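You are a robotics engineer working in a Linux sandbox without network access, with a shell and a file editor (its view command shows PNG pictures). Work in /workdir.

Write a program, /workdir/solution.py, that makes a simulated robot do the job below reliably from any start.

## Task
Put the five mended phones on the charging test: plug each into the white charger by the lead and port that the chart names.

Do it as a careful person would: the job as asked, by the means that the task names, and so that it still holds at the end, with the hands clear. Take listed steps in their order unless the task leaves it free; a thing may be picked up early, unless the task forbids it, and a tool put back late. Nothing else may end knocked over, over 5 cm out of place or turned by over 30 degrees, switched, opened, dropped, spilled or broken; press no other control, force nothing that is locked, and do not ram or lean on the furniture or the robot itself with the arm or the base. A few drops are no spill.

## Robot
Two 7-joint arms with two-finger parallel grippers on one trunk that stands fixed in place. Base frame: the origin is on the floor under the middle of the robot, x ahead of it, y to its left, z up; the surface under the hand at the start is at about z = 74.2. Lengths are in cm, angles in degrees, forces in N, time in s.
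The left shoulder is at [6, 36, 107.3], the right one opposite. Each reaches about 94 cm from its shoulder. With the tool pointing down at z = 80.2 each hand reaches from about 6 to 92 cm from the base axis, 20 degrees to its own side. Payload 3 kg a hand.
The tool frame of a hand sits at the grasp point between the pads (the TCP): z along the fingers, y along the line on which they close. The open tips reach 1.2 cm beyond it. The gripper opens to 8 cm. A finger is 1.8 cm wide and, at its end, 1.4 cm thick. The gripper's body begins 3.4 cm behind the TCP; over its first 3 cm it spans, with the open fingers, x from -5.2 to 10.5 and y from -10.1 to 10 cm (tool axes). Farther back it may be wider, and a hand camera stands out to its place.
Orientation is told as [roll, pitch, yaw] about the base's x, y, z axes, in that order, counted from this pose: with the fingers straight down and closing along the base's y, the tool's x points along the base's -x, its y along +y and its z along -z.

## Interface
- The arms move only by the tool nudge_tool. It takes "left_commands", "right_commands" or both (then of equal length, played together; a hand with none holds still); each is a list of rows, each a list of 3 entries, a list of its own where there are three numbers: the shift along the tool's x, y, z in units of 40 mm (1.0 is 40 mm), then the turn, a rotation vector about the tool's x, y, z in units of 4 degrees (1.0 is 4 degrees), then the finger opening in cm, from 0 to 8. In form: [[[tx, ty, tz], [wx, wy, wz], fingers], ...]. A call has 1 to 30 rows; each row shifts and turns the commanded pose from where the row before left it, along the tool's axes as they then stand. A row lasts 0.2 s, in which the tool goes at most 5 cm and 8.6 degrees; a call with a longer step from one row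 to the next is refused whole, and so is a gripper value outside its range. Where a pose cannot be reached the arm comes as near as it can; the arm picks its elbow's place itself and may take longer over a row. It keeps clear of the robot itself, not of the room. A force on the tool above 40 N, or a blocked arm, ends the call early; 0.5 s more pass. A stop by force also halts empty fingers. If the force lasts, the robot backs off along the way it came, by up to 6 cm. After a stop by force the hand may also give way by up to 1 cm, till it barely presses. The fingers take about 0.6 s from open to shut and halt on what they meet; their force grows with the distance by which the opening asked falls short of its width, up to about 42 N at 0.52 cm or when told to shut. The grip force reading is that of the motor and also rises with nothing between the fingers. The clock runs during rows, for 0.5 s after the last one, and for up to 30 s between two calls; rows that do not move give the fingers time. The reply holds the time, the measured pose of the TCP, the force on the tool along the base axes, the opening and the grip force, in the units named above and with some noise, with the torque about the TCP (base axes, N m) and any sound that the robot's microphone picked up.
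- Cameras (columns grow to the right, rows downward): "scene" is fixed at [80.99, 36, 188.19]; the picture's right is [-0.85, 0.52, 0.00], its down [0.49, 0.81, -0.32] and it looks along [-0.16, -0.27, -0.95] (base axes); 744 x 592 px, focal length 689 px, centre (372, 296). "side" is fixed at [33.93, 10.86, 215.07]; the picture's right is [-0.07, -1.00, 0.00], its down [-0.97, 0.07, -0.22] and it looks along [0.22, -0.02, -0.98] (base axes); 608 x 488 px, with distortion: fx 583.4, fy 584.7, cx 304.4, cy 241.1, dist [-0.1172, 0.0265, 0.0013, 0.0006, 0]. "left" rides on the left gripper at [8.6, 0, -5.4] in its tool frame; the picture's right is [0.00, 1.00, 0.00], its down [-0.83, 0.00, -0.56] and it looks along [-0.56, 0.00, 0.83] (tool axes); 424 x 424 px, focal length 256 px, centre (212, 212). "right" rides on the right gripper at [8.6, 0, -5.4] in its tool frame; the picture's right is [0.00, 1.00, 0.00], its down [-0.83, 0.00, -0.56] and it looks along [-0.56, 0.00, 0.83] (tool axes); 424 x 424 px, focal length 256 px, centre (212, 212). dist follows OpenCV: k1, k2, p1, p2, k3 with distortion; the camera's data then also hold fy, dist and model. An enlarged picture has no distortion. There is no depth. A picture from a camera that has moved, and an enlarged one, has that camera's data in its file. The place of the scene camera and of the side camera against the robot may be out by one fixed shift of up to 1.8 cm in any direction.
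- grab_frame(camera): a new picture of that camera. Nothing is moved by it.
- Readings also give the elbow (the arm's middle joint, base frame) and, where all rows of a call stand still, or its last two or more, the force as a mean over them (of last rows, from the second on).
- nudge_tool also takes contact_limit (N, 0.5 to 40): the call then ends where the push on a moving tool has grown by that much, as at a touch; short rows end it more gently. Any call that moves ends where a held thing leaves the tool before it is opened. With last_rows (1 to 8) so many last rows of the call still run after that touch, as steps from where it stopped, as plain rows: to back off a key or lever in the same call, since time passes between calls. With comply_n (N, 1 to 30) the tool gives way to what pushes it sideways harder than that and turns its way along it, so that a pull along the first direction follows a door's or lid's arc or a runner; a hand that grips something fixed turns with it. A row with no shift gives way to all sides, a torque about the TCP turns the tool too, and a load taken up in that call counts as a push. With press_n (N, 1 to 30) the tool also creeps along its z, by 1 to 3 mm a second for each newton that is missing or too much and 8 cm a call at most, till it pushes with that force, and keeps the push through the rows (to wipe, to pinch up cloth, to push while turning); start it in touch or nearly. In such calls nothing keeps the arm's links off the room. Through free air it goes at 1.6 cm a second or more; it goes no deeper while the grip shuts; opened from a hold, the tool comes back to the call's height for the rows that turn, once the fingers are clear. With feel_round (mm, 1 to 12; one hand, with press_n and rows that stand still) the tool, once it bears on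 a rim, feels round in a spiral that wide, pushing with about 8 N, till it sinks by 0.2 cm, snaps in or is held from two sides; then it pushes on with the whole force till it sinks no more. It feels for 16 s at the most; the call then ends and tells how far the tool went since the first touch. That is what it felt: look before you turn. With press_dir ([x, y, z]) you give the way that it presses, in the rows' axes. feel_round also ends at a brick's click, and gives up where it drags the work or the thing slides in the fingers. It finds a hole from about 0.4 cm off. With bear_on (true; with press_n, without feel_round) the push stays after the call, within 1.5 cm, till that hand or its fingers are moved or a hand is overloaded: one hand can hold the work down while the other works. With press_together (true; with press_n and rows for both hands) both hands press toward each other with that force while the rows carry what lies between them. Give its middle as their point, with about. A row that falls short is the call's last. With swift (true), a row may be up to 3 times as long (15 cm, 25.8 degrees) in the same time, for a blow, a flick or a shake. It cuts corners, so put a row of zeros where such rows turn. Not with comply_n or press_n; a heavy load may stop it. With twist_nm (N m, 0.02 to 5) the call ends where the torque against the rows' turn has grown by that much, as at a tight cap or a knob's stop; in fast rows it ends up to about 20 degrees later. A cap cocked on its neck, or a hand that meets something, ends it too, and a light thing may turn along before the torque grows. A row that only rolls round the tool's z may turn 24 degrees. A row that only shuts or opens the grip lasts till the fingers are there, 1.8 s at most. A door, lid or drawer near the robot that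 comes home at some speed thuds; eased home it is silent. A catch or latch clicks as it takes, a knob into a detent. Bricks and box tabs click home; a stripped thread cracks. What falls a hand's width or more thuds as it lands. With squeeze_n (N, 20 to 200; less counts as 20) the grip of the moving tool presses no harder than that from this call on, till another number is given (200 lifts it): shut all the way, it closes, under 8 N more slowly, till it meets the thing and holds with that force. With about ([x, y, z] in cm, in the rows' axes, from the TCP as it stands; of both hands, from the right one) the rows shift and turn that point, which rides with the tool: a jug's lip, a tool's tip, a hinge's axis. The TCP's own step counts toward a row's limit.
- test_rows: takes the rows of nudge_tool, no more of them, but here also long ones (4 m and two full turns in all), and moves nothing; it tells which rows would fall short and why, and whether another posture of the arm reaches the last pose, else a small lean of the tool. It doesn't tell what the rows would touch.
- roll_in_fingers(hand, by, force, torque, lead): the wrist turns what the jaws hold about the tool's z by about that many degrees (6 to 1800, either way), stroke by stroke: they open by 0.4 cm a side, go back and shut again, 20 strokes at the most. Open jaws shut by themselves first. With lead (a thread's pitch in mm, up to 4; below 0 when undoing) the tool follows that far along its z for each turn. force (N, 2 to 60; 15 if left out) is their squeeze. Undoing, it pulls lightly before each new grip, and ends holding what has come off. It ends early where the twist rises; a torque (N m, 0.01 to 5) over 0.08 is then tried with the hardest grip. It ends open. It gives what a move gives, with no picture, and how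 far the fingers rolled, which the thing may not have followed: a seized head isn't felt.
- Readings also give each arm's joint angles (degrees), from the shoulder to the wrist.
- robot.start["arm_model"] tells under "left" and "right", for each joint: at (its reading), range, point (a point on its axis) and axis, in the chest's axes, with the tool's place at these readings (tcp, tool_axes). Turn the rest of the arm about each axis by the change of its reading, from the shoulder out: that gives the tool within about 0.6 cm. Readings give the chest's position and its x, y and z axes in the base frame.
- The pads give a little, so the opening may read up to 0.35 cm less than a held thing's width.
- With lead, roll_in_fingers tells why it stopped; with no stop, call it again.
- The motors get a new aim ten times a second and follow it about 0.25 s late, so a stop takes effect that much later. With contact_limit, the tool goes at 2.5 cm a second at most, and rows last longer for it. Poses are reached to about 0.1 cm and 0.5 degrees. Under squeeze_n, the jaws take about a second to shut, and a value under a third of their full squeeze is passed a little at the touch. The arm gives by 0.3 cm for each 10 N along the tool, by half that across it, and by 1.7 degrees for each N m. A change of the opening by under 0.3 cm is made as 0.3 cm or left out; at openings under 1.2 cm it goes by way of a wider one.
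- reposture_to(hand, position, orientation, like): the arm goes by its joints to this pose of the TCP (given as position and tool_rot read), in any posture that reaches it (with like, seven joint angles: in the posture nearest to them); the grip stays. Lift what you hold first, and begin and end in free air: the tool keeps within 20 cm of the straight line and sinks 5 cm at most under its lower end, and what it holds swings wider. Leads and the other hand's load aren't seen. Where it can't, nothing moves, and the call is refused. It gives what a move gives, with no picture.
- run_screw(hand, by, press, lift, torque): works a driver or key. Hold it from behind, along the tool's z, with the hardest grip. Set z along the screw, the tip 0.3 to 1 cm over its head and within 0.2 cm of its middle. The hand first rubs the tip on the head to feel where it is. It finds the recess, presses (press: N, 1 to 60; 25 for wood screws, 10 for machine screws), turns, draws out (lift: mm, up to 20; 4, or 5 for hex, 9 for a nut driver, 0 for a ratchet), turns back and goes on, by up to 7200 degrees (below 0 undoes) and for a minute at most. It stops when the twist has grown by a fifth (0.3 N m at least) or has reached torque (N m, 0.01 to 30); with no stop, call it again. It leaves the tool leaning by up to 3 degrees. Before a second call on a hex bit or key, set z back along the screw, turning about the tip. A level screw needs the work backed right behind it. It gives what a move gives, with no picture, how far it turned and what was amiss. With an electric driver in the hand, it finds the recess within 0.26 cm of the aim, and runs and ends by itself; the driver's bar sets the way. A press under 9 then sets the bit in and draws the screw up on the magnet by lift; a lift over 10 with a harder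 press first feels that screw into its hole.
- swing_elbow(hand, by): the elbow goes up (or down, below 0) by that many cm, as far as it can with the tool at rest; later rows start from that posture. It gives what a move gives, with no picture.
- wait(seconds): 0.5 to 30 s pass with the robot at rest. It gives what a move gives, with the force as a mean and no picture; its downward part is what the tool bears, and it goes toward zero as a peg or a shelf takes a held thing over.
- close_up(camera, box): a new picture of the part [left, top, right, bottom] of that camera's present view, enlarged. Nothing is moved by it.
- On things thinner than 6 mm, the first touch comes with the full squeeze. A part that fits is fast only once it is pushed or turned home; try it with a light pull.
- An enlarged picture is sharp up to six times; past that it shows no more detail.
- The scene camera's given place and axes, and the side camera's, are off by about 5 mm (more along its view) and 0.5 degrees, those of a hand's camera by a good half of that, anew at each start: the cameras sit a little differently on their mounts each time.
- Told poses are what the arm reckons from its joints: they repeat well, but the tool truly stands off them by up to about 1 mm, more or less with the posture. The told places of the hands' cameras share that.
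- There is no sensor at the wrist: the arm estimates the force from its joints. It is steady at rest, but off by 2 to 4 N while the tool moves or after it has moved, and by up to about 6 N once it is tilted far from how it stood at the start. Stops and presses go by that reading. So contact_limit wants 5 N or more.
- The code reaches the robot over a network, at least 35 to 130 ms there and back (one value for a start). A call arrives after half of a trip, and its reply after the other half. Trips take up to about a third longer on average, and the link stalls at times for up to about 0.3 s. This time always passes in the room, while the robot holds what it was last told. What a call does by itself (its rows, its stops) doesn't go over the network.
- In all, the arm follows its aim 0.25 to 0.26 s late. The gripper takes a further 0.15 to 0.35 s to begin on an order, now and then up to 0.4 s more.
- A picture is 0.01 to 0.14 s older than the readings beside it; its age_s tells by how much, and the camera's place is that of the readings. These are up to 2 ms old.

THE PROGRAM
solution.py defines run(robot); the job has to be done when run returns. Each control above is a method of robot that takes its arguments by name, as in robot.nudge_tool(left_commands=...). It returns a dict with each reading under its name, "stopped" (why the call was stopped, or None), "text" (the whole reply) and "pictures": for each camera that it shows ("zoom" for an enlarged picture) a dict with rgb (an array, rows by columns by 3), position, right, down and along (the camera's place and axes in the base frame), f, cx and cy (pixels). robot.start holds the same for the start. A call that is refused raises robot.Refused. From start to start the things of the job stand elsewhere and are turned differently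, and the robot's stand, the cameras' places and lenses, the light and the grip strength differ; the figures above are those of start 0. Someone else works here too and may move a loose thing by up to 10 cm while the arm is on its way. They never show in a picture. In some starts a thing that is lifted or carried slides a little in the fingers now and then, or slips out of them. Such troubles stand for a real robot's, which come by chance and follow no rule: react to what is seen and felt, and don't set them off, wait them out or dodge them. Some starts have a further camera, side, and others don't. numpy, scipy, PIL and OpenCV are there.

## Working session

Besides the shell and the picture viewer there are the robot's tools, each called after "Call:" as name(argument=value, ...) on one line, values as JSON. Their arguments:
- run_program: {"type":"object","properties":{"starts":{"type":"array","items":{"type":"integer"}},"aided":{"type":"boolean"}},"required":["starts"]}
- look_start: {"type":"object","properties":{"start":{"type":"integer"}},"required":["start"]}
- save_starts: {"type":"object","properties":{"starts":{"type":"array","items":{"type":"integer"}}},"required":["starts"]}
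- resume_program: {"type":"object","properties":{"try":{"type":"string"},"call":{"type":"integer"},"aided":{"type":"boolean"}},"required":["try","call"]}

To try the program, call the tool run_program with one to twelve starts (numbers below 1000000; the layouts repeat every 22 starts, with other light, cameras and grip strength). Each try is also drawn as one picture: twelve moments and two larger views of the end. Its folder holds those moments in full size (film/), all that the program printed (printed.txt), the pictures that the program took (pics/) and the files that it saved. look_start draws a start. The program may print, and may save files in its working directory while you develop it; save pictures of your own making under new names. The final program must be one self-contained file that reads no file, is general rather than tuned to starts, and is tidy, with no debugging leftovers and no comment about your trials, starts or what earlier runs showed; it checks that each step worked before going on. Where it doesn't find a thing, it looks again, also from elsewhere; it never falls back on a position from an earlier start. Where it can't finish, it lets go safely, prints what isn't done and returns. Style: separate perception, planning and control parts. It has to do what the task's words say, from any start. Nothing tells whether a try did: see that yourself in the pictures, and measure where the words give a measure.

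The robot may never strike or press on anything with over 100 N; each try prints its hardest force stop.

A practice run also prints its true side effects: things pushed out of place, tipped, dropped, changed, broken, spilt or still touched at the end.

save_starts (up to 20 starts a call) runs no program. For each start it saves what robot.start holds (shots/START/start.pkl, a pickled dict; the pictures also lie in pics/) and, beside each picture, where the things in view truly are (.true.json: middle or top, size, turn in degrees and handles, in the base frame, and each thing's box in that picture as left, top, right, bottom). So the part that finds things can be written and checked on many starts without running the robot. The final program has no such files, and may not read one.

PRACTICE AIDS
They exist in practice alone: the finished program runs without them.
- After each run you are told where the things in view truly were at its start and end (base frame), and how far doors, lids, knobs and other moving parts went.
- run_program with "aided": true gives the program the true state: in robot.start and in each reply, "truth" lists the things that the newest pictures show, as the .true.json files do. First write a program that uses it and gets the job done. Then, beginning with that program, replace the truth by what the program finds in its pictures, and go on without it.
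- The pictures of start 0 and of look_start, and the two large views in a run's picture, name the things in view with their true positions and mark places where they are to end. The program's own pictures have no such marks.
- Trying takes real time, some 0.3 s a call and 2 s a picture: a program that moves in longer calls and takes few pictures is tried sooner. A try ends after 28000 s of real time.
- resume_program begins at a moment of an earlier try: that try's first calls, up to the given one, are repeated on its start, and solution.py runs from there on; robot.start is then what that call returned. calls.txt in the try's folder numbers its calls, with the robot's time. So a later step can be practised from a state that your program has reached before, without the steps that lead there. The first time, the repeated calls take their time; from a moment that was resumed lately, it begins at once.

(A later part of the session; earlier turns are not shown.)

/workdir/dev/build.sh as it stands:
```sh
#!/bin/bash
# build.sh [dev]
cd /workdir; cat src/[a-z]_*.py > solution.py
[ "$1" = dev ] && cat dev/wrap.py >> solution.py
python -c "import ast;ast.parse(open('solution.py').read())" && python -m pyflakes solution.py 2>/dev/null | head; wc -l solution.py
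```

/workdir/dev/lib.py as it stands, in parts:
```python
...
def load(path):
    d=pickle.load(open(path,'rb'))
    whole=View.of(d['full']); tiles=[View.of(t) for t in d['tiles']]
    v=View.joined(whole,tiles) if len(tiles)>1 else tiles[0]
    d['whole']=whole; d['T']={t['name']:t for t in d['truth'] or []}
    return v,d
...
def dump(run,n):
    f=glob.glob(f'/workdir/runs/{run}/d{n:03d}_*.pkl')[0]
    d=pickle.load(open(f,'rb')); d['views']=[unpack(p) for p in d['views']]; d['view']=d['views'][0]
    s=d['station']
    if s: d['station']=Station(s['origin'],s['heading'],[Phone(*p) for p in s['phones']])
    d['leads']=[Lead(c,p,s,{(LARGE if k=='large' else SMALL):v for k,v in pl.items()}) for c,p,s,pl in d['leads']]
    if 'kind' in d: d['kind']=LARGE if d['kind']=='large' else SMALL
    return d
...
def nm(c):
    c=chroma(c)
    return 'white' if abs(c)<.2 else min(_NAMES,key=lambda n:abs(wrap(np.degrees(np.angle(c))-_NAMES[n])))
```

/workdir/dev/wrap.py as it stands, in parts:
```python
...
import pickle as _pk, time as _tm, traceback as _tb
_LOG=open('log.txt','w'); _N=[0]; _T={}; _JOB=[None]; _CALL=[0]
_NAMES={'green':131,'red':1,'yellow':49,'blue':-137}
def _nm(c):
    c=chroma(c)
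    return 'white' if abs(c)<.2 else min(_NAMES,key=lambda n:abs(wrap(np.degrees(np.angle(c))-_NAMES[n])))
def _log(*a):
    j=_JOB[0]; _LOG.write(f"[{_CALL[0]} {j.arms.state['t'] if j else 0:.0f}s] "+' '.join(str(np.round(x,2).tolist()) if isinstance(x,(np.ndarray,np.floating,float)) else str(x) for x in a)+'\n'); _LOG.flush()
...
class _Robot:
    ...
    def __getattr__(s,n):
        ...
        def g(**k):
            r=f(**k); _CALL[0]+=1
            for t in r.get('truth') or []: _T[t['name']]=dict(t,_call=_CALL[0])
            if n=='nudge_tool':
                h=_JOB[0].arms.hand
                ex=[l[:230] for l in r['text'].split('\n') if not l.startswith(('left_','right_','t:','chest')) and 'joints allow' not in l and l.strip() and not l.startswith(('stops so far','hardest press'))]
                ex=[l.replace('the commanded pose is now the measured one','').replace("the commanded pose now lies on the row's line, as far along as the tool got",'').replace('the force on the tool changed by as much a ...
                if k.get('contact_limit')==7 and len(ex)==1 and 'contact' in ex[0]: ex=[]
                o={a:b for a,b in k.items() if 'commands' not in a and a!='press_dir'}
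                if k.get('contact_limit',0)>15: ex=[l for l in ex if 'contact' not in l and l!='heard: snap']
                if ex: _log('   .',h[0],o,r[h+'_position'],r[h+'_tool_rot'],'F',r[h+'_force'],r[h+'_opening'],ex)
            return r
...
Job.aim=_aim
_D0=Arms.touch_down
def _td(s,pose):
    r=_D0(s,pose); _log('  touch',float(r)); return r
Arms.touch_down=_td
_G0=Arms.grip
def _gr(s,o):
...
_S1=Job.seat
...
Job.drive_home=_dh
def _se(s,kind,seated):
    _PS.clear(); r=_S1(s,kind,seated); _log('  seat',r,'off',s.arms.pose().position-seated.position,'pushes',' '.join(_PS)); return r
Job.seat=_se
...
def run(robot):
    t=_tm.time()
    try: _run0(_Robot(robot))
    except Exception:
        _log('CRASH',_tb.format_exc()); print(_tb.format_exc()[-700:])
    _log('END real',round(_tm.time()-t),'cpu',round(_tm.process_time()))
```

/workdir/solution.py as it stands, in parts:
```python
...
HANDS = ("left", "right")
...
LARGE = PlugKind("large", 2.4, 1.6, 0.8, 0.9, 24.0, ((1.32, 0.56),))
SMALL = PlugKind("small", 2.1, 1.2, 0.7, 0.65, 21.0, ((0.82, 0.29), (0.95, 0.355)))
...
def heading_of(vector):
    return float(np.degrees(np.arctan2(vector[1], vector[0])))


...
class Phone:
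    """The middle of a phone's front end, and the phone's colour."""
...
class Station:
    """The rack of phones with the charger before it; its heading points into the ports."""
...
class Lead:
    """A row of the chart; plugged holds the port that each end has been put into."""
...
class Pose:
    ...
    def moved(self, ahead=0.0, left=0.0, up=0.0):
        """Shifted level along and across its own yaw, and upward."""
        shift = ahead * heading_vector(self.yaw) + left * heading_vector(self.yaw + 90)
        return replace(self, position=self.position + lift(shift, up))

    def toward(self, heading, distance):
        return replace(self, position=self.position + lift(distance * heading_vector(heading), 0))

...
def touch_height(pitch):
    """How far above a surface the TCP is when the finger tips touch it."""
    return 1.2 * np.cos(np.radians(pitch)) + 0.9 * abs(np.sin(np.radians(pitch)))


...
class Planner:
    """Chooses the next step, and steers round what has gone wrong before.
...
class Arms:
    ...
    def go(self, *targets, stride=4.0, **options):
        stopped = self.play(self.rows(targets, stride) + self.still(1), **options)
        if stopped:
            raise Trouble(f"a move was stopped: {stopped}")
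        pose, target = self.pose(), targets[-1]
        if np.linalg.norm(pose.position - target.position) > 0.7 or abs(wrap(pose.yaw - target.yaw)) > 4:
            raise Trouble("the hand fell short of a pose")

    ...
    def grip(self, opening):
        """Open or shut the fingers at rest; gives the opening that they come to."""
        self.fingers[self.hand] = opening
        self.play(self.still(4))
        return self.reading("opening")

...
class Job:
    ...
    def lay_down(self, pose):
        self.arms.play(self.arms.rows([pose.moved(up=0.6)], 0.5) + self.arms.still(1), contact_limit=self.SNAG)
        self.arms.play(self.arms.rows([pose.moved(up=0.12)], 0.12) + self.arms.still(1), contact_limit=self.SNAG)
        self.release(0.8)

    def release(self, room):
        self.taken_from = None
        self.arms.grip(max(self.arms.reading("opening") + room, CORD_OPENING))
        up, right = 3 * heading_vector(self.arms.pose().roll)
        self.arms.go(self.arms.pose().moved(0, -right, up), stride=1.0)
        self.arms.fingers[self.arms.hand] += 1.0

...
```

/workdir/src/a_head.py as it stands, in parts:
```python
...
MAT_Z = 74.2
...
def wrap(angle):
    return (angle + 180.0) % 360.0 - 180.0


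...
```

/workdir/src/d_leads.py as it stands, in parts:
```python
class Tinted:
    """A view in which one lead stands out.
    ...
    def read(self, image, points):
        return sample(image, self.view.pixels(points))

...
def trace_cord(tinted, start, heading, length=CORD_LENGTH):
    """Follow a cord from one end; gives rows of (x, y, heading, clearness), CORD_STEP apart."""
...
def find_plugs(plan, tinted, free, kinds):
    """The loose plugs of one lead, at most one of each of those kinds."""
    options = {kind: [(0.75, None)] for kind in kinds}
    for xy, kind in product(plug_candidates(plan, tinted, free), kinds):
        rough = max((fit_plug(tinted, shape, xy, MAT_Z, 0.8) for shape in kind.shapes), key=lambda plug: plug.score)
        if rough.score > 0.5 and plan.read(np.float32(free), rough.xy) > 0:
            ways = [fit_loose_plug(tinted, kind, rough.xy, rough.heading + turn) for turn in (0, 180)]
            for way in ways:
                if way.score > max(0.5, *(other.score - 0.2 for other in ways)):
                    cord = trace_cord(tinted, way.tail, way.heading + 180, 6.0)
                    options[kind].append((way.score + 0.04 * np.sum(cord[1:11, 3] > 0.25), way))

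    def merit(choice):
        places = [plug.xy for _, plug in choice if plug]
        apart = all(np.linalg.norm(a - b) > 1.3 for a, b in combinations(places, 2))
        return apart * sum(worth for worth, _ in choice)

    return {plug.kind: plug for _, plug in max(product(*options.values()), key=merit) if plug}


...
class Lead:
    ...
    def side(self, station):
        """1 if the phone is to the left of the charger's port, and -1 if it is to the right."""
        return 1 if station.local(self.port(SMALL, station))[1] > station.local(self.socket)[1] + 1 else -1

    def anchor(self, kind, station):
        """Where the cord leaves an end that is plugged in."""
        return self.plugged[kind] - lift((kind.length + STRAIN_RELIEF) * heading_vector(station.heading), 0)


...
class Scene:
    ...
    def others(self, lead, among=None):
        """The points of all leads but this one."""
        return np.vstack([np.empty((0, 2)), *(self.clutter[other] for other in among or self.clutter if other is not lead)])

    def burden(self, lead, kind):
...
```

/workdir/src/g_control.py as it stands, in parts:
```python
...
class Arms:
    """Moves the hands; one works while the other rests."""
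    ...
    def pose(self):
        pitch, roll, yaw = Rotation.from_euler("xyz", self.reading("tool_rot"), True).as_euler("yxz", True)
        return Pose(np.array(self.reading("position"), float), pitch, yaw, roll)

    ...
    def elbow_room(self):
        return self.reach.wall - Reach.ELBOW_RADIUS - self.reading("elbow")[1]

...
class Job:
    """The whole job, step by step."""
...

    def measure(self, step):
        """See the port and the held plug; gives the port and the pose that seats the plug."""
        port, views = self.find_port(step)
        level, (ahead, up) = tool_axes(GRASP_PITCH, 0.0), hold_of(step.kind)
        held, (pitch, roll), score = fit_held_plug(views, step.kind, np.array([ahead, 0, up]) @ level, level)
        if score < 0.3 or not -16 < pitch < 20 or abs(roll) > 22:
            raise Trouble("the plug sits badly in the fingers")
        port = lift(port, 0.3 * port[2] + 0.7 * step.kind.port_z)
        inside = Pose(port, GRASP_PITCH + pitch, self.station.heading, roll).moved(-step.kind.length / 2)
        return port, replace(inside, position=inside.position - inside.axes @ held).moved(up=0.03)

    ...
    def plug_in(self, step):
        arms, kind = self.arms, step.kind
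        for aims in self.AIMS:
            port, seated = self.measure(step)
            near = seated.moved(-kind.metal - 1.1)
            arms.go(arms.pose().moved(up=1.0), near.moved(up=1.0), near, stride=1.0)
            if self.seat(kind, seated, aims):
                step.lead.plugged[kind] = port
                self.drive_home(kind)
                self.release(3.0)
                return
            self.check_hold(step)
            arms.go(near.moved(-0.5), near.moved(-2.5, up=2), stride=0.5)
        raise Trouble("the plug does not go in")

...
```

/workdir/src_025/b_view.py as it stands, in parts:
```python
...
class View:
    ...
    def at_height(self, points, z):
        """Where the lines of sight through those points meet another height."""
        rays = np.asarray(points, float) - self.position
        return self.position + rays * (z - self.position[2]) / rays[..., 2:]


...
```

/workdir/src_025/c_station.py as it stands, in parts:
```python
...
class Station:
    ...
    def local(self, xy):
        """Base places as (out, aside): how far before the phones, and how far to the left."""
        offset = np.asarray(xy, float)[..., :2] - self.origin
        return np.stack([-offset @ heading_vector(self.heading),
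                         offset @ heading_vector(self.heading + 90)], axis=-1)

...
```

```bash
cd /workdir; python - <<'E'
p='src/d_leads.py'; s=open(p).read()
s=s.replace("options = {kind: [(0.75, None)] for kind in kinds}","options = {kind: [(0.82, None)] for kind in kinds}")
s=s.replace("""        return np.vstack([np.empty((0, 2)), *(self.clutter[other] for other in among or self.clutter if other is not lead)])
""","""        points = [self.clutter[other] for other in among or self.clutter if other is not lead]
        return np.vstack([np.empty((0, 2)), *points])
""")
open(p,'w').write(s)
p='src/g_control.py'; s=open(p).read()
s=s.replace("    def measure(self, step):\n","    def measure(self, step, least_fit):\n").replace("if score < 0.3 or not -16 < pitch < 20","if score < least_fit or not -16 < pitch < 20")
s=s.replace("""        for aims in self.AIMS:
            port, seated = self.measure(step)
""","""        for aims, least_fit in zip(self.AIMS, (0.3, 0.8, 0.8)):
            port, seated = self.measure(step, least_fit)
""")
open(p,'w').write(s)
p='dev/wrap.py'; s=open(p).read()
s=s.replace("""_D0=Arms.touch_down
def _td(s,pose):
    r=_D0(s,pose); _log('  touch',float(r)); return r
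Arms.touch_down=_td
""","""_D0=Arms.sink
def _td(s,pose):
    r=_D0(s,pose)
    if abs(r)>.06: _log('  sink',float(r))
    return r
Arms.sink=_td
_TO=Job.tip_over
def _to(s,kind): _log('TIP_OVER'); _TO(s,kind)
Job.tip_over=_to
_RP=Arms.reposture
def _rp(s,target):
    p=s.pose(); e0=s.elbow_room(); r=_RP(s,target)
    if not r or np.linalg.norm(p.position-target.position)<.1: _log('  reposture',r,s.hand,p.position,round(p.yaw),'room',float(e0),float(s.elbow_room()),'moved',float(np.linalg.norm(s.pose().position-target.position)))
    return r
Arms.reposture=_rp
""")
s=s.replace("def _se(s,kind,seated):\n    _PS.clear(); r=_S1(s,kind,seated)","def _se(s,kind,seated,aims):\n    _PS.clear(); r=_S1(s,kind,seated,aims)")
s=s.replace("            if n=='nudge_tool':\n","            if _JOB[0] and 'left_elbow' in r: _ELB[0]=min(_ELB[0],_JOB[0].reach.wall-r['left_elbow'][1]) if _JOB[0].station else 99\n            if n=='nudge_tool':\n").replace("_CALL=[0]\n","_CALL=[0]; _ELB=[99]\n")
s=s.replace("'cpu',round(_tm.process_time()))","'cpu',round(_tm.process_time()),'elbow',round(_ELB[0],1))")
open(p,'w').write(s)
E
cat dev/x_base.py dev/tr.sh dev/lg.sh; dev/build.sh dev; grep -n "SCENE\|STEP\|TROUBLE" runs/024_start57/log.txt | sed -n 24,50p | cut -c1-200; grep -n "SCENE\|STEP\|TROUBLE\|grip" runs/024_start54/log.txt | tail -22 | cut -c1-200
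```

```text
class _R:
    def yaw(s,h,p): return p.yaw
def _arms(robot):
    A=Arms.__new__(Arms); A.robot=robot; A.state=robot.start; A.reach=_R(); A.fingers={'left':0.,'right':0.}; A.hand='left'; A.heard=set()
    if 'left_position' not in A.state: A.state=robot.wait(seconds=.5)
    return A
def _tr(robot,y0):
    r=robot.close_up(camera='left',box=[170,250,250,330])
    return [(t['centre'],t['yaw'],t['tilt']) for t in r.get('truth') or [] if 'plug' in t['name'] and abs(t['centre'][1]-y0)<1 and t['centre'][2]>79]
#!/bin/bash
# tr.sh RUN : steps and troubles only
grep -E "STEP|TROUBLE|   \. |PUSH_HOME|CRASH|swing|!ERR|!true|held .*score 0\.[0-7]" /workdir/runs/$1/log.txt | sed -E "s/^\[([0-9]+) [0-9]+s\]/\1/; s/stopped in row [0-9]+ \((left|right) hand\): //g; s/pitch\/turn\/head/pth/; s/, /,/g; s/ cpu[0-9.]+//; s/the commanded pose.*//; s/'//g; s/\.0([] ,)])/\1/g; s/ (goal None|way \[\]|cord 0 )/ /g; s/\|(0\.9[0-9]|1\.00)\)/)/g; s/contact_limit/cl/; s/(STEP \w)\w+ (\w)\w+ (\w)\w+/\1\U\2\E\3/; s/([0-9]\.[0-9])[0-9]/\1/g; s/a move was stopped: //; s/the force on the tool changed by as much as was asked/contact/" | awk -v a=${2:-0} -v b=${3:-99999} '$1>=a && $1<=b' | cut -c1-${W:-170}
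#!/bin/bash
# lg.sh RUN [from] [to]  compact log; ALL=1 keeps routine lines
F='touch -?0\.[01]|grip 1\.(0[6-9]|1$|1 |4[4-9]|5 |5[01])|seat True|port d.*score (1\.0|0\.[789])|feel4 .*snap,sank|aim d[0-9]+ err \[-?0\.[012][0-9]?,-?0\.[01][0-9]?\] -?[0-2] z 74\.[3-6] tilt (8[6-9]|9[0-4])|held d[0-9]+ \[-?0\.[01][0-9]?,-?0\.[01][0-9]?\] up -?[0-4]\.. score (1\.0|0\.[6-9])'
[ -n "$ALL" ] && F='^$'
[ -z "$LAY" ] && F="$F|    lay "
cat -n /workdir/runs/$1/log.txt | sed -n "${2:-1},${3:-9999}p" | grep -v -E "\[.hardest press[^]]*N.\]$|swing|grip 0" | sed -E "s/^ *[0-9]+\t//; s/\{'press_n': 25.0, 'feel_round': ([0-9]+)\}/feel\1/; s/stopped in row [0-9]+ \((left|right) hand\): //g; s/the (left|right) went/went/; s/score ([0-9]\.[0-9]{2})[0-9]+/score \1/; s/pitch\/turn\/head/pth/; s/, /,/g; s/ cpu[0-9.]+//; s/the commanded pose.*//; s/'//g; s/^\[([0-9]+) [0-9]+s\]/\1/; s/\.0([] ,)])/\1/g; s/ (goal None|way \[\]|cord 0 )/ /g; s/\|(0\.9[0-9]|1\.00)\)/)/g" | grep -v -E "$F|port d.*score 1$|held d[0-9]+ \[-?0(\.[01][0-9]?)?,-?0(\.[01][0-9]?)?\] up -?[0-4](\.5)? score (1 |0\.[6-9])|aim d[0-9]+ err \[-?0(\.[012][0-9]?)?,-?0(\.[01][0-9]?)?\] -?[0-2] z 74\.[3-6] tilt (8[6-9]|9[0-4])|touch -?0$|aim d[0-9]+$" | cut -c1-${W:-210}
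2007 solution.py
77:[412 872s] SCENE d033 gS(20,21,84|0.98) rS(31,12,121|0.98) yS(29,-8,-114|0.97) wS(36,-8,-162|0.89) bS(36,-4,-148|0.98) cpu3.3
83:[422 886s] STEP white small right cost 1.71 cord 0.0 at [36.41, -8.05] pitch/turn/head -15.0 0.0 -162 goal None way []
96:[536 1146s] TROUBLE the plug does not go in
97:[554 1178s] SCENE d046 gS(20,21,83|0.98) rS(31,12,121|0.98) yS(29,-8,-115|0.85) wS(3,10,77|0.56) !ERR 39.2 86 bS(36,-4,-148|0.98) cpu3.4
98:[554 1178s] STEP green small left cost 41.65 cord 0.0 at [20.18, 20.89] pitch/turn/head -15.0 0.0 83 goal None way []
106:[591 1243s] SCENE d050 rS(31,12,121|0.98) yS(28,-9,-116|0.85) wS(3,-10,-84|0.70) !ERR 34.4 67 bS(36,-4,-148|0.98) cpu2.9
107:[591 1243s] STEP blue small right cost 35.4 cord 0.0 at [36.35, -4.47] pitch/turn/head -15.0 0.0 -148 goal None way []
115:[628 1315s] SCENE d054 rS(31,12,121|0.98) yS(29,-8,-115|0.85) wS(3,10,78|0.55) !ERR 39.2 85 cpu2.9
116:[628 1315s] STEP red small right cost 46.43 cord 0.0 at [30.99, 12.21] pitch/turn/head -15.0 0.0 121 goal None way []
124:[668 1391s] SCENE d058 yS(29,-8,-116|0.87) wS(3,10,83|0.57) !ERR 39.0 80 cpu2.5
125:[668 1391s] STEP yellow small left cost 25.54 cord 4.0 at [26.49, -2.66] pitch/turn/head 0.0 0.0 -103 goal ([27.1, 12.0], -80) way []
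129:[695 1437s] SCENE d060 yS(30,6,-125|0.97) wS(3,-10,-84|0.72) !ERR 34.7 67 cpu2.8
130:[695 1437s] STEP yellow small left cost 38.86 cord 0.0 at [29.77, 5.64] pitch/turn/head -15.0 0.0 -125 goal None way []
138:[730 1499s] SCENE d064 wS(3,-10,-85|0.68) !ERR 34.7 68 cpu3.0
139:[742 1508s] SCENE d065 wS(2,-12,-101|0.70) !ERR 35.2 84 cpu2.4
140:[755 1519s] SCENE d066 wS(-) !true [37.4 -9.1] z74.6 t90 cpu2.3
141:[767 1527s] SCENE d067 wS(-) !true [37.4 -9.1] z74.6 t90 cpu1.6
142:[767 1527s] STEP white small right cost 54.14 cord 2.0 at [20.62, 7.32] pitch/turn/head -15.0 0.0 90 goal ([27.8, -10.7], -40) way []
146:[774 1543s] TROUBLE the fingers do not hold the lead properly: 0.0 cm
147:[789 1553s] SCENE d069 wS(-) !true [37.4 -9.1] z74.6 t90 cpu2.5
148:[802 1564s] SCENE d070 wS(2,-12,-102|0.71) !ERR 35.2 85 cpu2.4
149:[815 1575s] SCENE d071 wS(-) !true [37.4 -9.1] z74.6 t90 cpu2.1
150:[827 1581s] SCENE d072 wS(-) !true [37.4 -9.1] z74.6 t90 cpu1.6
151:[827 1581s] STEP white small left cost 46.48 cord 2.0 at [31.88, -11.0] pitch/turn/head 0.0 0.0 -180 goal ([26.7, -6.5], -80) way []
156:[854 1625s] SCENE d074 wS(3,-10,-82|0.70) !ERR 32.0 17 cpu2.4
157:[866 1632s] SCENE d075 wS(2,-12,-102|0.70) !ERR 32.3 37 cpu2.3
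158:[879 1641s] SCENE d076 wS(-) !true [ 34.6 -13.1] z74.7 t80 cpu2.1
80:[389 916s] TROUBLE a move was stopped: stopped in row 13 (left hand): the arm was blocked (forearm on something outside); the commanded pose is now the measured one
82:[407 945s] SCENE d031 gL(12,27,78|0.99) gS(24,30,96|0.99) rS(37,2,133|0.99) yS(27,1,-113|0.98) wS(27,-21,-97|0.78) bS(14,-22,-64|0.97) cpu3.5
83:[407 945s] STEP green large left cost 37.4 cord 0.0 at [12.29, 27.08] pitch/turn/head -15.0 0.0 78 goal None way [([26.0, 21.0], -84), ([24.0, 7.0], -49)]
86:[414 963s]   grip 1.51 35.5
88:[417 986s] TROUBLE a move was stopped: stopped in row 13 (left hand): the arm was blocked (forearm on something outside); the commanded pose is now the measured one
89:[435 1014s] SCENE d033 gL(12,27,91|0.98) gS(24,27,104|0.99) rS(37,2,132|0.99) yS(27,1,-113|0.98) wS(27,-21,-97|0.82) bS(14,-22,-64|0.97) cpu3.4
90:[435 1014s] STEP green large left cost 46.35 cord 2.0 at [12.16, 22.73] pitch/turn/head -15.0 0.0 76 goal ([20.0, 30.0], 0) way [([38.0, 43.0], -90), ([38.0, 30.0], -45)]
93:[442 1032s]   grip 0.21 36.2
95:[445 1053s] TROUBLE a move was stopped: stopped in row 11 (left hand): the arm was blocked (forearm on something outside); the commanded pose is now the measured one
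97:[463 1082s] SCENE d035 gL(12,27,40|0.88) gS(21,25,128|0.72) rS(37,2,133|0.99) yS(27,1,-113|0.98) wS(27,-21,-97|0.81) bS(14,-22,-65|0.97) cpu3.5
98:[463 1082s] STEP green large left cost 47.69 cord 3.0 at [14.92, 22.79] pitch/turn/head 0.0 0.0 85 goal ([19.2, 30.0], 0) way [([36.0, 6.0], 50), ([27.0, 16.0], 60)]
101:[470 1099s]   grip 0.2 35.9
102:[494 1164s] SCENE d037 gL(14,29,-21|0.96) gS(36,11,-114|0.99) rS(37,2,133|0.99) yS(27,1,-113|0.98) wS(27,-21,-97|0.80) bS(14,-22,-64|0.97) cpu3.6
103:[494 1164s] STEP green large left cost 30.68 cord 0.0 at [14.2, 28.84] pitch/turn/head -15.0 0.0 -21 goal None way [([26.0, 21.0], -84), ([24.0, 7.0], -49)]
106:[501 1182s]   grip 1.53 36.0
111:[536 1272s] SCENE d041 gS(26,15,96|0.99) rS(37,2,133|0.99) yS(27,1,-112|0.98) wS(27,-21,-97|0.81) bS(14,-22,-64|0.97) cpu3.2
117:[546 1285s] STEP yellow small left cost 29.18 cord 0.0 at [26.75, 0.64] pitch/turn/head -15.0 0.0 -112 goal None way []
120:[553 1298s]   grip 1.07 35.8
125:[583 1344s] SCENE d050 gS(27,11,120|0.83) rS(37,2,133|0.99) wS(27,-21,-97|0.81) bS(14,-22,-66|0.97) cpu3.1
126:[583 1344s] STEP green small left cost 3.0 cord 0.0 at [26.53, 10.53] pitch/turn/head -15.0 0.0 120 goal None way []
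129:[591 1367s]   grip 0.6 35.7
130:[591 1367s] TROUBLE the fingers do not hold the lead properly: 0.6 cm
```

```bash
cd /workdir; ls shots | head -30; cat > dev/mkres.py <<'E'
# mkres.py RUN n [rounds] : append a resume hack to solution.py (after build.sh dev)
import sys,glob,pickle,base64,numpy as np
run,n=sys.argv[1],int(sys.argv[2])
d=pickle.load(open(glob.glob(f'/workdir/runs/{run}/d{n:03d}_*.pkl')[0],'rb'))
s=pickle.load(open(sorted(glob.glob('/workdir/shots/*/start.pkl'))[0],'rb'))
blob=dict(station=d['station'],leads=d['leads'],hand=d['hand'],model=s['arm_model'])
open('/workdir/solution.py','a').write(f'''
import base64 as _b64
_RS=_pk.loads(_b64.b64decode({base64.b64encode(pickle.dumps(blob))!r}))
_run1=run
def run(robot):
    st=dict(robot.wait(seconds=.5)); st['arm_model']=_RS['model']; st['pictures']={{h:robot.grab_frame(camera=h)['pictures'][h] for h in HANDS}}
    class R:
        start=st; Refused=robot.Refused
        def __getattr__(s,n): return getattr(robot,n)
    s=_RS['station']
    Job.find_phones=lambda j: Station(s['origin'],s['heading'],[Phone(*p) for p in s['phones']])
    Job.read_orders=lambda j: [Lead(c,p,s,{{(LARGE if k=='large' else SMALL):v for k,v in pl.items()}}) for c,p,s,pl in _RS['leads']]
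    j0=Job.__init__
    def ji(j,r): j0(j,r); j.arms.hand=_RS['hand']
    Job.__init__=ji; Job.ROUNDS={sys.argv[3] if sys.argv[3:] else 12}
    _run1(R())
''')
print('call',d['call'])
E
dev/build.sh dev; python dev/mkres.py 024_start57 64 6
```

```text
0
1
10
11
12
13
14
15
16
17
18
19
2
20
21
3
4
5
6
7
8
9
2007 solution.py
call 730
```

Call:
resume_program(try="024_start57", call=730, aided=true)

```text
start 57: the program ran to its end; ended at 1747 s after 174 calls; force stops 0; side effects: none; picture: runs/026_start57/film.png
truly, at the start (base frame, cm): green lead middle [70.3, 23.6, 74.4]; large green plug middle [65.3, 14.4, 74.6], turned 164.0 degrees; oval green plug middle [69.6, 13.2, 74.5], turned 164.0 degrees; red lead middle [57.6, 22.9, 74.4]; large red plug middle [52.1, 14.0, 74.4], turned 161.0 degrees; small red plug middle [56.3, 12.6, 74.5], turned 161.0 degrees; yellow lead middle [59.9, -15.6, 74.4]; large yellow plug middle [54.2, -6.6, 74.6], turned 11.0 degrees; oval yellow plug middle [58.5, -5.8, 74.5], turned 11.0 degrees; white lead middle [53.6, -22.2, 74.3]; large white plug middle [51.2, -12.0, 74.4], turned 1.0 degrees; small white plug middle [55.5, -12.0, 74.5], turned 2.0 degrees; blue lead middle [74.4, -27.6, 74.4]; large blue plug middle [67.7, -19.5, 74.6], turned 27.0 degrees; oval blue plug middle [71.7, -17.5, 74.5], turned 27.0 degrees; main board middle [62.5, -44.3, 75.6], turned -90.0 degrees
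truly, at the end (base frame, cm): green lead middle [64.5, 9.5, 76.5]; large green plug middle [69.7, 2.6, 76.4], turned 90.0 degrees; oval green plug middle [75.5, 14.2, 80.0], turned 90.0 degrees; red lead middle [63.5, 2.9, 76.4]; large red plug middle [69.7, -4.6, 76.4], turned -90.0 degrees; small red plug middle [75.4, 6.7, 80.0], turned -90.0 degrees; yellow lead middle [63.6, -0.4, 76.4]; large yellow plug middle [69.7, 6.2, 76.4], turned -90.0 degrees; oval yellow plug middle [75.5, -1.0, 80.0], turned -90.0 degrees; white lead middle [53.3, -8.3, 75.8]; large white plug middle [69.7, -8.2, 76.4], turned -89.0 degrees; small white plug middle [38.0, -10.2, 74.6], turned -101.0 degrees; blue lead middle [66.4, -9.2, 76.9]; large blue plug middle [69.7, -1.0, 76.4], turned -90.0 degrees; oval blue plug middle [75.4, -16.1, 80.0], turned -90.0 degrees
Not done: the small plug of the lead for phone 4 from the left.
```

```bash
cd /workdir; cut -c1-220 runs/026_start57/log.txt
```

```text
[22 1521s] SCENE d001 wS(37,-9,161|0.80) cpu3.1
[24 1529s]   gap d002 yellow large (-0.05, 0.99) true [70.45, 6.2, 76.4] port [70.4, 6.26, 76.31]
[26 1531s]   gap d003 green large (0.07, 0.99) true [70.45, 2.6, 76.4] port [70.5, 2.56, 76.46]
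[28 1532s]   gap d004 blue large (0.07, 0.56) true [70.45, -1.0, 76.4] port [70.51, -1.04, 76.45]
[30 1533s]   gap d005 red large (0.01, 0.99) true [70.45, -4.6, 76.4] port [70.46, -4.61, 76.5]
[32 1535s]   gap d006 white large (0.04, 0.88) true [70.45, -8.2, 76.4] port [70.47, -8.16, 76.27]
[32 1535s] STEP white small right cost 0.0 cord 0.0 at [37.17, -9.14] pitch/turn/head -15.0 0.0 161 goal None way []
[34 1538s]   aim d007 err [-0.09, -0.01] 0 z 74.6 tilt 90
[38 1546s]   grip 0.61 36.8
[38 1546s] TIP_OVER
[57 1565s] SCENE d008 wS(37,-8,164|0.81) cpu3.2
[57 1565s] STEP white small right cost 3.0 cord 0.0 at [37.16, -8.32] pitch/turn/head -15.0 0.0 164 goal None way []
[59 1575s]   aim d009 err [-0.16, 0.03] 2 z 74.6 tilt 90
[63 1583s]   grip 0.61 36.6
[63 1583s] TIP_OVER
[82 1602s] SCENE d010 wS(37,-9,166|0.80) cpu3.0
[82 1602s] STEP white small right cost 6.0 cord 0.0 at [37.29, -8.98] pitch/turn/head -15.0 0.0 166 goal None way []
[84 1612s]   aim d011 err [-0.1, 0.07] 1 z 74.6 tilt 90
[88 1620s]   grip 0.61 36.4
[88 1620s] TIP_OVER
[107 1638s] SCENE d012 wS(37,-8,165|0.81) cpu2.8
[107 1638s] STEP white small right cost 9.0 cord 0.0 at [37.29, -8.28] pitch/turn/head -15.0 0.0 165 goal ([26.3, -10.5], 0) way []
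[109 1648s]   aim d013 err [-0.16, -0.01] 3 z 74.6 tilt 90
[113 1656s]   grip 0.61 37.4
[113 1656s] TIP_OVER
[132 1675s] SCENE d014 wS(37,-9,166|0.81) cpu3.0
[132 1675s] STEP white small right cost 9.0 cord 0.0 at [37.41, -9.04] pitch/turn/head -15.0 0.0 166 goal None way []
[134 1685s]   aim d015 err [-0.19, 0.02] 1 z 74.6 tilt 90
[138 1694s]   grip 0.61 37.2
[138 1694s] TIP_OVER
[157 1713s] SCENE d016 wS(37,-8,166|0.80) cpu3.0
[157 1713s] STEP white small right cost 12.0 cord 0.0 at [37.39, -8.32] pitch/turn/head -15.0 0.0 166 goal None way []
[159 1723s]   aim d017 err [-0.18, 0.08] 3 z 74.6 tilt 90
[163 1731s]   grip 0.61 37.2
[163 1731s] TIP_OVER
[171 1747s] END real 105 cpu 24 elbow 18.3
```

```bash
cd /workdir; rm -rf runs/026*/pics
cat > dev/x_tip.py <<'E'

def _peek(j,tag):
    r=j.arms.robot.grab_frame(camera='scene')
    r=j.arms.robot.close_up(camera=j.arms.hand,box=[130,200,294,364])
    st=_STEP[0]
    for t in r.get('truth') or []:
        if _nm(st.lead.colour) in t['name'] and 'plug' in t['name'] and 'large' not in t['name']:
            _log('   peek',tag,t['centre'],t['yaw'],t['tilt'],t['size'],'tcp',j.arms.pose().position)
def _tip(self,kind):
    arms=self.arms; opening=3.4; side=self.tipping_side=-self.tipping_side
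    here=arms.pose()
    base=replace(here,pitch=0.0).moved(up=touch_height(0)-touch_height(here.pitch)-0.07)
    arms.grip(opening)
    c=(opening-kind.height)/2
    arms.go(base.moved(up=0.5),base.moved(0,side*(c-0.2),0.5),stride=0.5); _peek(self,'before')
    arms.go(base.moved(0,side*(c+0.2),0.92),stride=0.2); _peek(self,'a')
    arms.go(base.moved(0,side*(c+0.45),1.15),stride=0.2); _peek(self,'b')
    arms.go(base.moved(0,side*(c+0.9),1.15),stride=0.2); _peek(self,'c')
    arms.go(base.moved(0,side*(c+1.5),0.9),stride=0.2); _peek(self,'d')
    self.release(0.5); _peek(self,'e')
Job.tip_over=_tip
Job.check_plugs=lambda s,k: True
E
dev/build.sh dev; cat dev/x_tip.py >> solution.py; python dev/mkres.py 024_start57 64 2
```

```text
2007 solution.py
call 730
```

Call:
resume_program(try="024_start57", call=730, aided=true)

```text
start 57: the program ran to its end; ended at 1601 s after 94 calls; force stops 0; side effects: none; picture: runs/027_start57/film.png
truly, at the start (base frame, cm): green lead middle [70.3, 23.6, 74.4]; large green plug middle [65.3, 14.4, 74.6], turned 164.0 degrees; oval green plug middle [69.6, 13.2, 74.5], turned 164.0 degrees; red lead middle [57.6, 22.9, 74.4]; large red plug middle [52.1, 14.0, 74.4], turned 161.0 degrees; small red plug middle [56.3, 12.6, 74.5], turned 161.0 degrees; yellow lead middle [59.9, -15.6, 74.4]; large yellow plug middle [54.2, -6.6, 74.6], turned 11.0 degrees; oval yellow plug middle [58.5, -5.8, 74.5], turned 11.0 degrees; white lead middle [53.6, -22.2, 74.3]; large white plug middle [51.2, -12.0, 74.4], turned 1.0 degrees; small white plug middle [55.5, -12.0, 74.5], turned 2.0 degrees; blue lead middle [74.4, -27.6, 74.4]; large blue plug middle [67.7, -19.5, 74.6], turned 27.0 degrees; oval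 blue plug middle [71.7, -17.5, 74.5], turned 27.0 degrees; main board middle [62.5, -44.3, 75.6], turned -90.0 degrees
truly, at the end (base frame, cm): green lead middle [64.5, 9.5, 76.5]; large green plug middle [69.7, 2.6, 76.4], turned 90.0 degrees; oval green plug middle [75.5, 14.2, 80.0], turned 90.0 degrees; red lead middle [63.5, 2.9, 76.4]; large red plug middle [69.7, -4.6, 76.4], turned -90.0 degrees; small red plug middle [75.4, 6.7, 80.0], turned -90.0 degrees; yellow lead middle [63.6, -0.4, 76.4]; large yellow plug middle [69.7, 6.2, 76.4], turned -90.0 degrees; oval yellow plug middle [75.5, -1.0, 80.0], turned -90.0 degrees; white lead middle [53.3, -8.4, 75.8]; large white plug middle [69.7, -8.2, 76.4], turned -90.0 degrees; small white plug middle [38.1, -11.1, 74.6], turned -93.0 degrees; blue lead middle [66.4, -9.2, 76.9]; large blue plug middle [69.7, -1.0, 76.4], turned -90.0 degrees; oval blue plug middle [75.4, -16.1, 80.0], turned -90.0 degrees
Not done: the small plug of the lead for phone 4 from the left.
```

```bash
cd /workdir; cut -c1-220 $(ls -d runs/* | tail -1)/log.txt; ls $(ls -d runs/* | tail -1)/pics | tail -40 | tr '\n' ' '
```

```text
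[22 1520s] SCENE d001 wS(37,-9,161|0.80) cpu2.6
[22 1520s] STEP white small right cost 0.0 cord 0.0 at [37.21, -9.18] pitch/turn/head -15.0 0.0 161 goal None way []
[24 1529s]   aim d002 err [-0.05, -0.01] -1 z 74.6 tilt 90
[28 1537s]   grip 0.61 37.0
[32 1541s]    peek before [38.3, -10.4, 74.6] -107.0 90 [1.2, 0.7, 2.7] tcp [39.49, -9.56, 75.73]
[35 1543s]    peek a [38.3, -10.2, 74.6] 73.0 90 [1.2, 0.7, 2.7] tcp [39.69, -9.14, 76.21]
[38 1544s]    peek b [38.4, -10.1, 74.6] 74.0 90 [1.2, 0.7, 2.7] tcp [39.79, -8.94, 76.42]
[41 1546s]    peek c [38.5, -9.8, 74.6] 73.0 90 [1.2, 0.7, 2.7] tcp [39.9, -8.48, 76.45]
[44 1548s]    peek d [38.6, -9.5, 74.5] 73.0 90 [1.2, 0.7, 2.7] tcp [40.11, -7.9, 76.25]
[49 1553s]    peek e [38.0, -10.3, 74.6] -94.0 90 [1.2, 0.7, 2.7] tcp [40.12, -8.01, 76.65]
[62 1562s] SCENE d003 wS(38,-9,168|0.79) cpu2.7
[62 1562s] STEP white small right cost 3.0 cord 0.0 at [37.57, -9.14] pitch/turn/head -15.0 0.0 168 goal None way []
[64 1571s]   aim d004 err [-0.08, -0.11] -7 z 74.6 tilt 90
[68 1580s]   grip 0.61 37.1
[72 1583s]    peek before [38.0, -10.2, 74.6] -98.0 90 [1.2, 0.7, 2.7] tcp [38.7, -11.57, 75.66]
[75 1585s]    peek a [38.0, -10.4, 74.6] -101.0 90 [1.2, 0.7, 2.7] tcp [38.66, -11.92, 76.2]
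[78 1586s]    peek b [37.9, -10.6, 74.6] -101.0 90 [1.2, 0.7, 2.7] tcp [38.64, -12.2, 76.28]
[81 1588s]    peek c [37.9, -11.0, 74.6] -100.0 90 [1.2, 0.7, 2.7] tcp [38.51, -12.68, 76.39]
[84 1590s]    peek d [38.0, -11.7, 74.7] -92.0 94 [1.2, 0.7, 2.7] tcp [38.37, -13.25, 76.17]
[89 1595s]    peek e [38.1, -11.1, 74.6] -93.0 90 [1.2, 0.7, 2.7] tcp [38.39, -13.27, 76.63]
[91 1600s] END real 51 cpu 7 elbow 18.4
847_zoom.json 847_zoom.png 848_zoom.json 848_zoom.png 849_zoom.json 849_zoom.png 850_zoom.json 850_zoom.png 851_zoom.json 851_zoom.png 852_zoom.json 852_zoom.png 853_zoom.json 853_zoom.png 855_zoom.json 855_zoom.png 862_scene.json 862_scene.png 863_zoom.json 863_zoom.png 865_scene.json 865_scene.png 866_zoom.json 866_zoom.png 868_scene.json 868_scene.png 869_zoom.json 869_zoom.png 871_scene.json 871_scene.png 872_zoom.json 872_zoom.png 874_scene.json 874_scene.png 875_zoom.json 875_zoom.png 879_scene.json 879_scene.png 880_zoom.json 880_zoom.png 
```

```bash
cd /workdir; python - <<'E'
import cv2,glob,numpy as np
fs=sorted(glob.glob('runs/027_start57/pics/*_zoom.png'))
fs=[f for f in fs if glob.glob(f.replace(f.split('/')[-1],'%03d_scene.png'%(int(f.split('/')[-1][:3])-1)))]
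print(len(fs))
ims=[cv2.resize(cv2.imread(f),(250,250)) for f in fs[:12]]
cv2.imwrite('v/t.png',np.vstack([np.hstack(ims[:6]),np.hstack(ims[6:12])]))
E
```

```text
12
```

View /workdir/v/t.png

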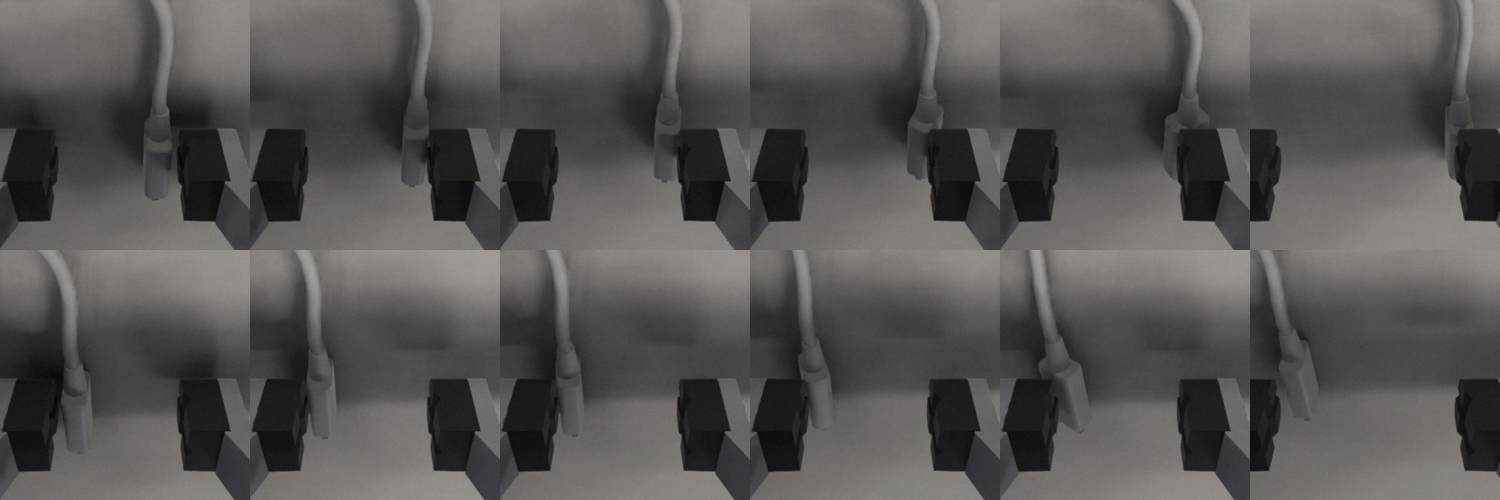

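```bash
cd /workdir; rm -rf runs/027*/pics; export OMP_NUM_THREADS=1; cat > dev/t11.py <<'E'
exec(open('/workdir/dev/lib.py').read())
for pat in sys.argv[1:]:
 for run in sorted(glob.glob(f'/workdir/runs/{pat}')):
  run=run.split('/')[-1]; last={}
  for f in sorted(glob.glob(f'/workdir/runs/{run}/d*_scene.pkl')):
    n=int(f.split('/')[-1][1:4]); r=pickle.load(open(f,'rb')); d=None
    for i,(c,p,s,pl) in enumerate(r['leads']):
        if list(pl)!=['large']: continue
        c=nm(c); T={('L' if 'large' in a else 'S' if 'plug' in a else 'M'):t for a,t in r['truth'].items() if c in a and ('plug' in a or 'lead' in a)}
        S=T['S']; key=np.array(S['centre'])
        if c in last and np.linalg.norm(key-last[c])<2: continue
        last[c]=key; d=d or dump(run,n); st=d['station']; l=d['leads'][i]; t=Tinted(d['view'],l.colour)
        tr=trace_cord(t,t.view.at_height(l.anchor(LARGE,st),MAT_Z+.17)[:2],st.heading+180)
        h=tr[:,2]-180; g=lambda a: int(h[int(a*2)-2:int(a*2)+2].mean()) if len(h)>a*2 else None
        u,v=st.local(key); z=S['centre'][2]-(74.2 if u<22 else 74.0)
        print(run[-2:],n,c[:3],'side',l.side(st),'flip',int(T['L']['yaw']>0),f'S({u:.0f},{v:.0f}) z{z:.1f}','heads',[g(a) for a in (5,10,13,17,20,25)],'len',len(tr)//2,'EDGE'*bool(z>.48))
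E
python dev/t11.py '024*'
```

```text
25 9 blu side -1 flip 0 S(34,-14) z0.3 heads [3, -16, -19, 27, 68, 62] len 30 
25 13 whi side -1 flip 0 S(25,-22) z0.3 heads [-11, -25, -22, 35, 85, 93] len 30 
25 17 yel side -1 flip 0 S(33,-8) z0.3 heads [3, -4, -9, 22, 59, 68] len 30 
25 34 yel side -1 flip 0 S(31,-6) z0.3 heads [-7, -24, -27, 31, 77, 74] len 30 
25 40 gre side 1 flip 0 S(35,10) z0.3 heads [12, 41, 47, 2, -39, -54] len 30 
25 40 yel side -1 flip 0 S(29,-7) z0.3 heads [-10, -25, -24, 30, 77, 79] len 30 
25 46 red side 1 flip 1 S(24,17) z0.3 heads [-17, -1, -3, -42, -73, -90] len 30 
25 58 yel side -1 flip 0 S(11,23) z0.3 heads [-39, -51, -32, 80, 166, 232] len 30 
39 7 yel side -1 flip 0 S(28,-8) z0.3 heads [0, -14, -17, 36, 76, 80] len 30 
39 11 red side 1 flip 0 S(20,15) z0.5 heads [-14, -7, -4, -40, -78, -92] len 30 EDGE
39 21 whi side -1 flip 0 S(35,-10) z0.3 heads [-31, -45, -43, -4, 39, 45] len 30 
39 27 blu side -1 flip 0 S(25,-22) z0.3 heads [15, 7, 7, 57, 96, 91] len 30 
39 33 red side 1 flip 0 S(21,17) z0.4 heads [-16, -11, 0, -49, -95, -104] len 30 
39 39 gre side 1 flip 0 S(36,6) z0.3 heads [16, 45, 56, 15, -25, -42] len 30 
39 39 whi side -1 flip 0 S(33,-13) z0.4 heads [-32, -44, -42, 0, 48, 59] len 30 
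39 64 red side 1 flip 0 S(14,10) z0.4 heads [9, 19, 6, -70, -125, -136] len 30 
39 81 red side 1 flip 0 S(10,9) z0.5 heads [6, 13, -5, -84, -140, -144] len 30 EDGE
46 5 red side 1 flip 0 S(36,9) z0.3 heads [-1, 12, 17, -24, -62, -55] len 30 
46 10 whi side -1 flip 0 S(31,-17) z0.3 heads [-17, -36, -39, 13, 65, 70] len 30 
46 14 gre side 1 flip 0 S(15,19) z0.3 heads [0, 3, 6, -54, -110, -129] len 30 
46 16 red side 1 flip 0 S(31,7) z0.3 heads [14, 33, 37, -23, -75, -74] len 30 
46 20 yel side -1 flip 0 S(32,-9) z0.3 heads [5, -5, -6, 32, 60, 70] len 30 
46 26 red side 1 flip 0 S(25,8) z0.3 heads [15, 36, 43, -14, -72, -91] len 30 
46 26 yel side -1 flip 0 S(29,-12) z0.3 heads [3, -3, 4, 51, 82, 84] len 30 
46 26 blu side -1 flip 0 S(35,-7) z0.3 heads [-11, -40, -44, 0, 49, 54] len 30 
46 45 red side 1 flip 0 S(20,22) z0.3 heads [-27, -20, -24, -63, -96, -101] len 30 
48 5 yel side -1 flip 0 S(33,-2) z0.3 heads [-34, -10, 14, 13, 42, 41] len 30 
48 11 blu side -1 flip 0 S(32,-16) z0.3 heads [2, -8, -11, 33, 76, 70] len 30 
48 17 whi side -1 flip 0 S(23,-22) z0.3 heads [-11, -22, -21, 38, 93, 104] len 30 
48 21 red side 1 flip 0 S(29,16) z0.4 heads [-7, 0, 3, -46, -85, -80] len 30 
48 25 gre side 1 flip 0 S(16,19) z0.4 heads [0, 12, 9, -53, -108, -122] len 30 
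50 7 yel side -1 flip 0 S(27,-9) z0.3 heads [55, -11, -51, 2, 49, 94] len 30 
50 11 red side 1 flip 0 S(36,10) z0.3 heads [0, 14, 17, -22, -63, -57] len 30 
50 15 whi side -1 flip 0 S(37,-11) z0.3 heads [-16, -40, -44, -2, 39, 47] len 30 
50 21 blu side -1 flip 0 S(13,-22) z0.3 heads [27, 23, 27, 77, 123, 128] len 30 
50 27 gre side 1 flip 0 S(15,21) z0.3 heads [-11, 2, 5, -56, -110, -128] len 30 
52 7 yel side -1 flip 0 S(28,-2) z0.3 heads [-84, -2, 27, 14, 33, 61] len 30 
52 11 red side 1 flip 0 S(17,19) z0.4 heads [-17, -15, -15, -65, -112, -114] len 30 
52 15 blu side -1 flip 0 S(29,-20) z0.3 heads [16, 3, -3, 43, 83, 81] len 30 
52 19 whi side -1 flip 0 S(34,-16) z0.3 heads [-11, -27, -38, 8, 55, 58] len 30 
52 25 gre side 1 flip 0 S(19,22) z0.3 heads [-4, 5, 3, -49, -101, -115] len 30 
54 5 yel side -1 flip 0 S(32,-2) z0.3 heads [-12, -35, -39, 6, 56, 62] len 30 
54 7 yel side -1 flip 0 S(27,0) z0.4 heads [-37, -55, -42, 28, 69, 76] len 30 
54 11 red side 1 flip 0 S(37,2) z0.3 heads [21, 29, 27, -14, -45, -32] len 30 
54 15 whi side -1 flip 0 S(27,-21) z0.3 heads [-7, -24, -27, 24, 74, 88] len 30 
54 21 blu side -1 flip 0 S(14,-22) z0.3 heads [17, 20, 22, 75, 123, 125] len 30 
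54 41 gre side 1 flip 1 S(26,16) z0.5 heads [20, 20, 31, -23, -81, -82] len 30 EDGE
54 50 gre side 1 flip 1 S(27,11) z0.6 heads [31, 46, 60, None, None, None] len 15 EDGE
57 5 yel side -1 flip 0 S(29,-9) z0.3 heads [17, -20, -30, 19, 68, 85] len 30 
57 9 red side 1 flip 0 S(31,13) z0.3 heads [-3, 9, 16, -31, -72, -72] len 30 
57 13 whi side -1 flip 0 S(37,-8) z0.3 heads [-20, -45, -54, -14, 31, 37] len 30 
57 23 gre side 1 flip 1 S(20,15) z0.4 heads [2, 11, 41, 157, 245, 287] len 30 
57 31 blu side -1 flip 0 S(37,-4) z0.3 heads [-21, -36, -41, 2, 41, 47] len 30 
57 33 gre side 1 flip 1 S(20,21) z0.4 heads [-11, -40, -76, -72, -73, None] len 25 
57 60 yel side -1 flip 0 S(30,6) z0.4 heads [-12, -69, -85, -34, 14, 42] len 30 
57 74 whi side -1 flip 0 S(35,-13) z0.7 heads [-11, -24, -29, 8, 59, 62] len 30 EDGE
57 83 whi side -1 flip 0 S(33,-11) z0.9 heads [-12, -27, -36, -23, None, None] len 18 EDGE
```

```bash
cd /workdir; cat > dev/x_tip.py <<'E'

def _peek(j,tag):
    r=j.arms.robot.grab_frame(camera=j.arms.hand)
    st=_STEP[0]
    for t in r.get('truth') or []:
        if _nm(st.lead.colour) in t['name'] and 'plug' in t['name'] and 'large' not in t['name']:
            _log('   peek',tag,t['centre'],t['yaw'],t['tilt'],'tcp',j.arms.pose().position)
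_K=[0]
def _tip(self,kind):
    arms=self.arms; here=arms.pose(); st=_STEP[0]; _K[0]+=1
    a=st.lead.anchor(LARGE,self.station)[:2]
    to=heading_of(a-here.position[:2])
    up=here.toward(to,8).moved(up=9)
    arms.go(up,stride=.9); _peek(self,'up')
    if _K[0]==2: arms.go(replace(up,pitch=35),stride=.9); _peek(self,'tilt'); arms.go(up)
    if _K[0]==3:
        for _ in range(4): arms.state=arms.robot.wait(seconds=30)
    arms.go(here.moved(up=3),stride=.9)
    self.lay_down(here); _peek(self,'laid')
Job.tip_over=_tip
Job.check_plugs=lambda s,k: True
Planner.note=lambda *a,**k: None
E
dev/build.sh dev; cat dev/x_tip.py >> solution.py; python dev/mkres.py 024_start57 64 4
```

```text
2007 solution.py
call 730
```

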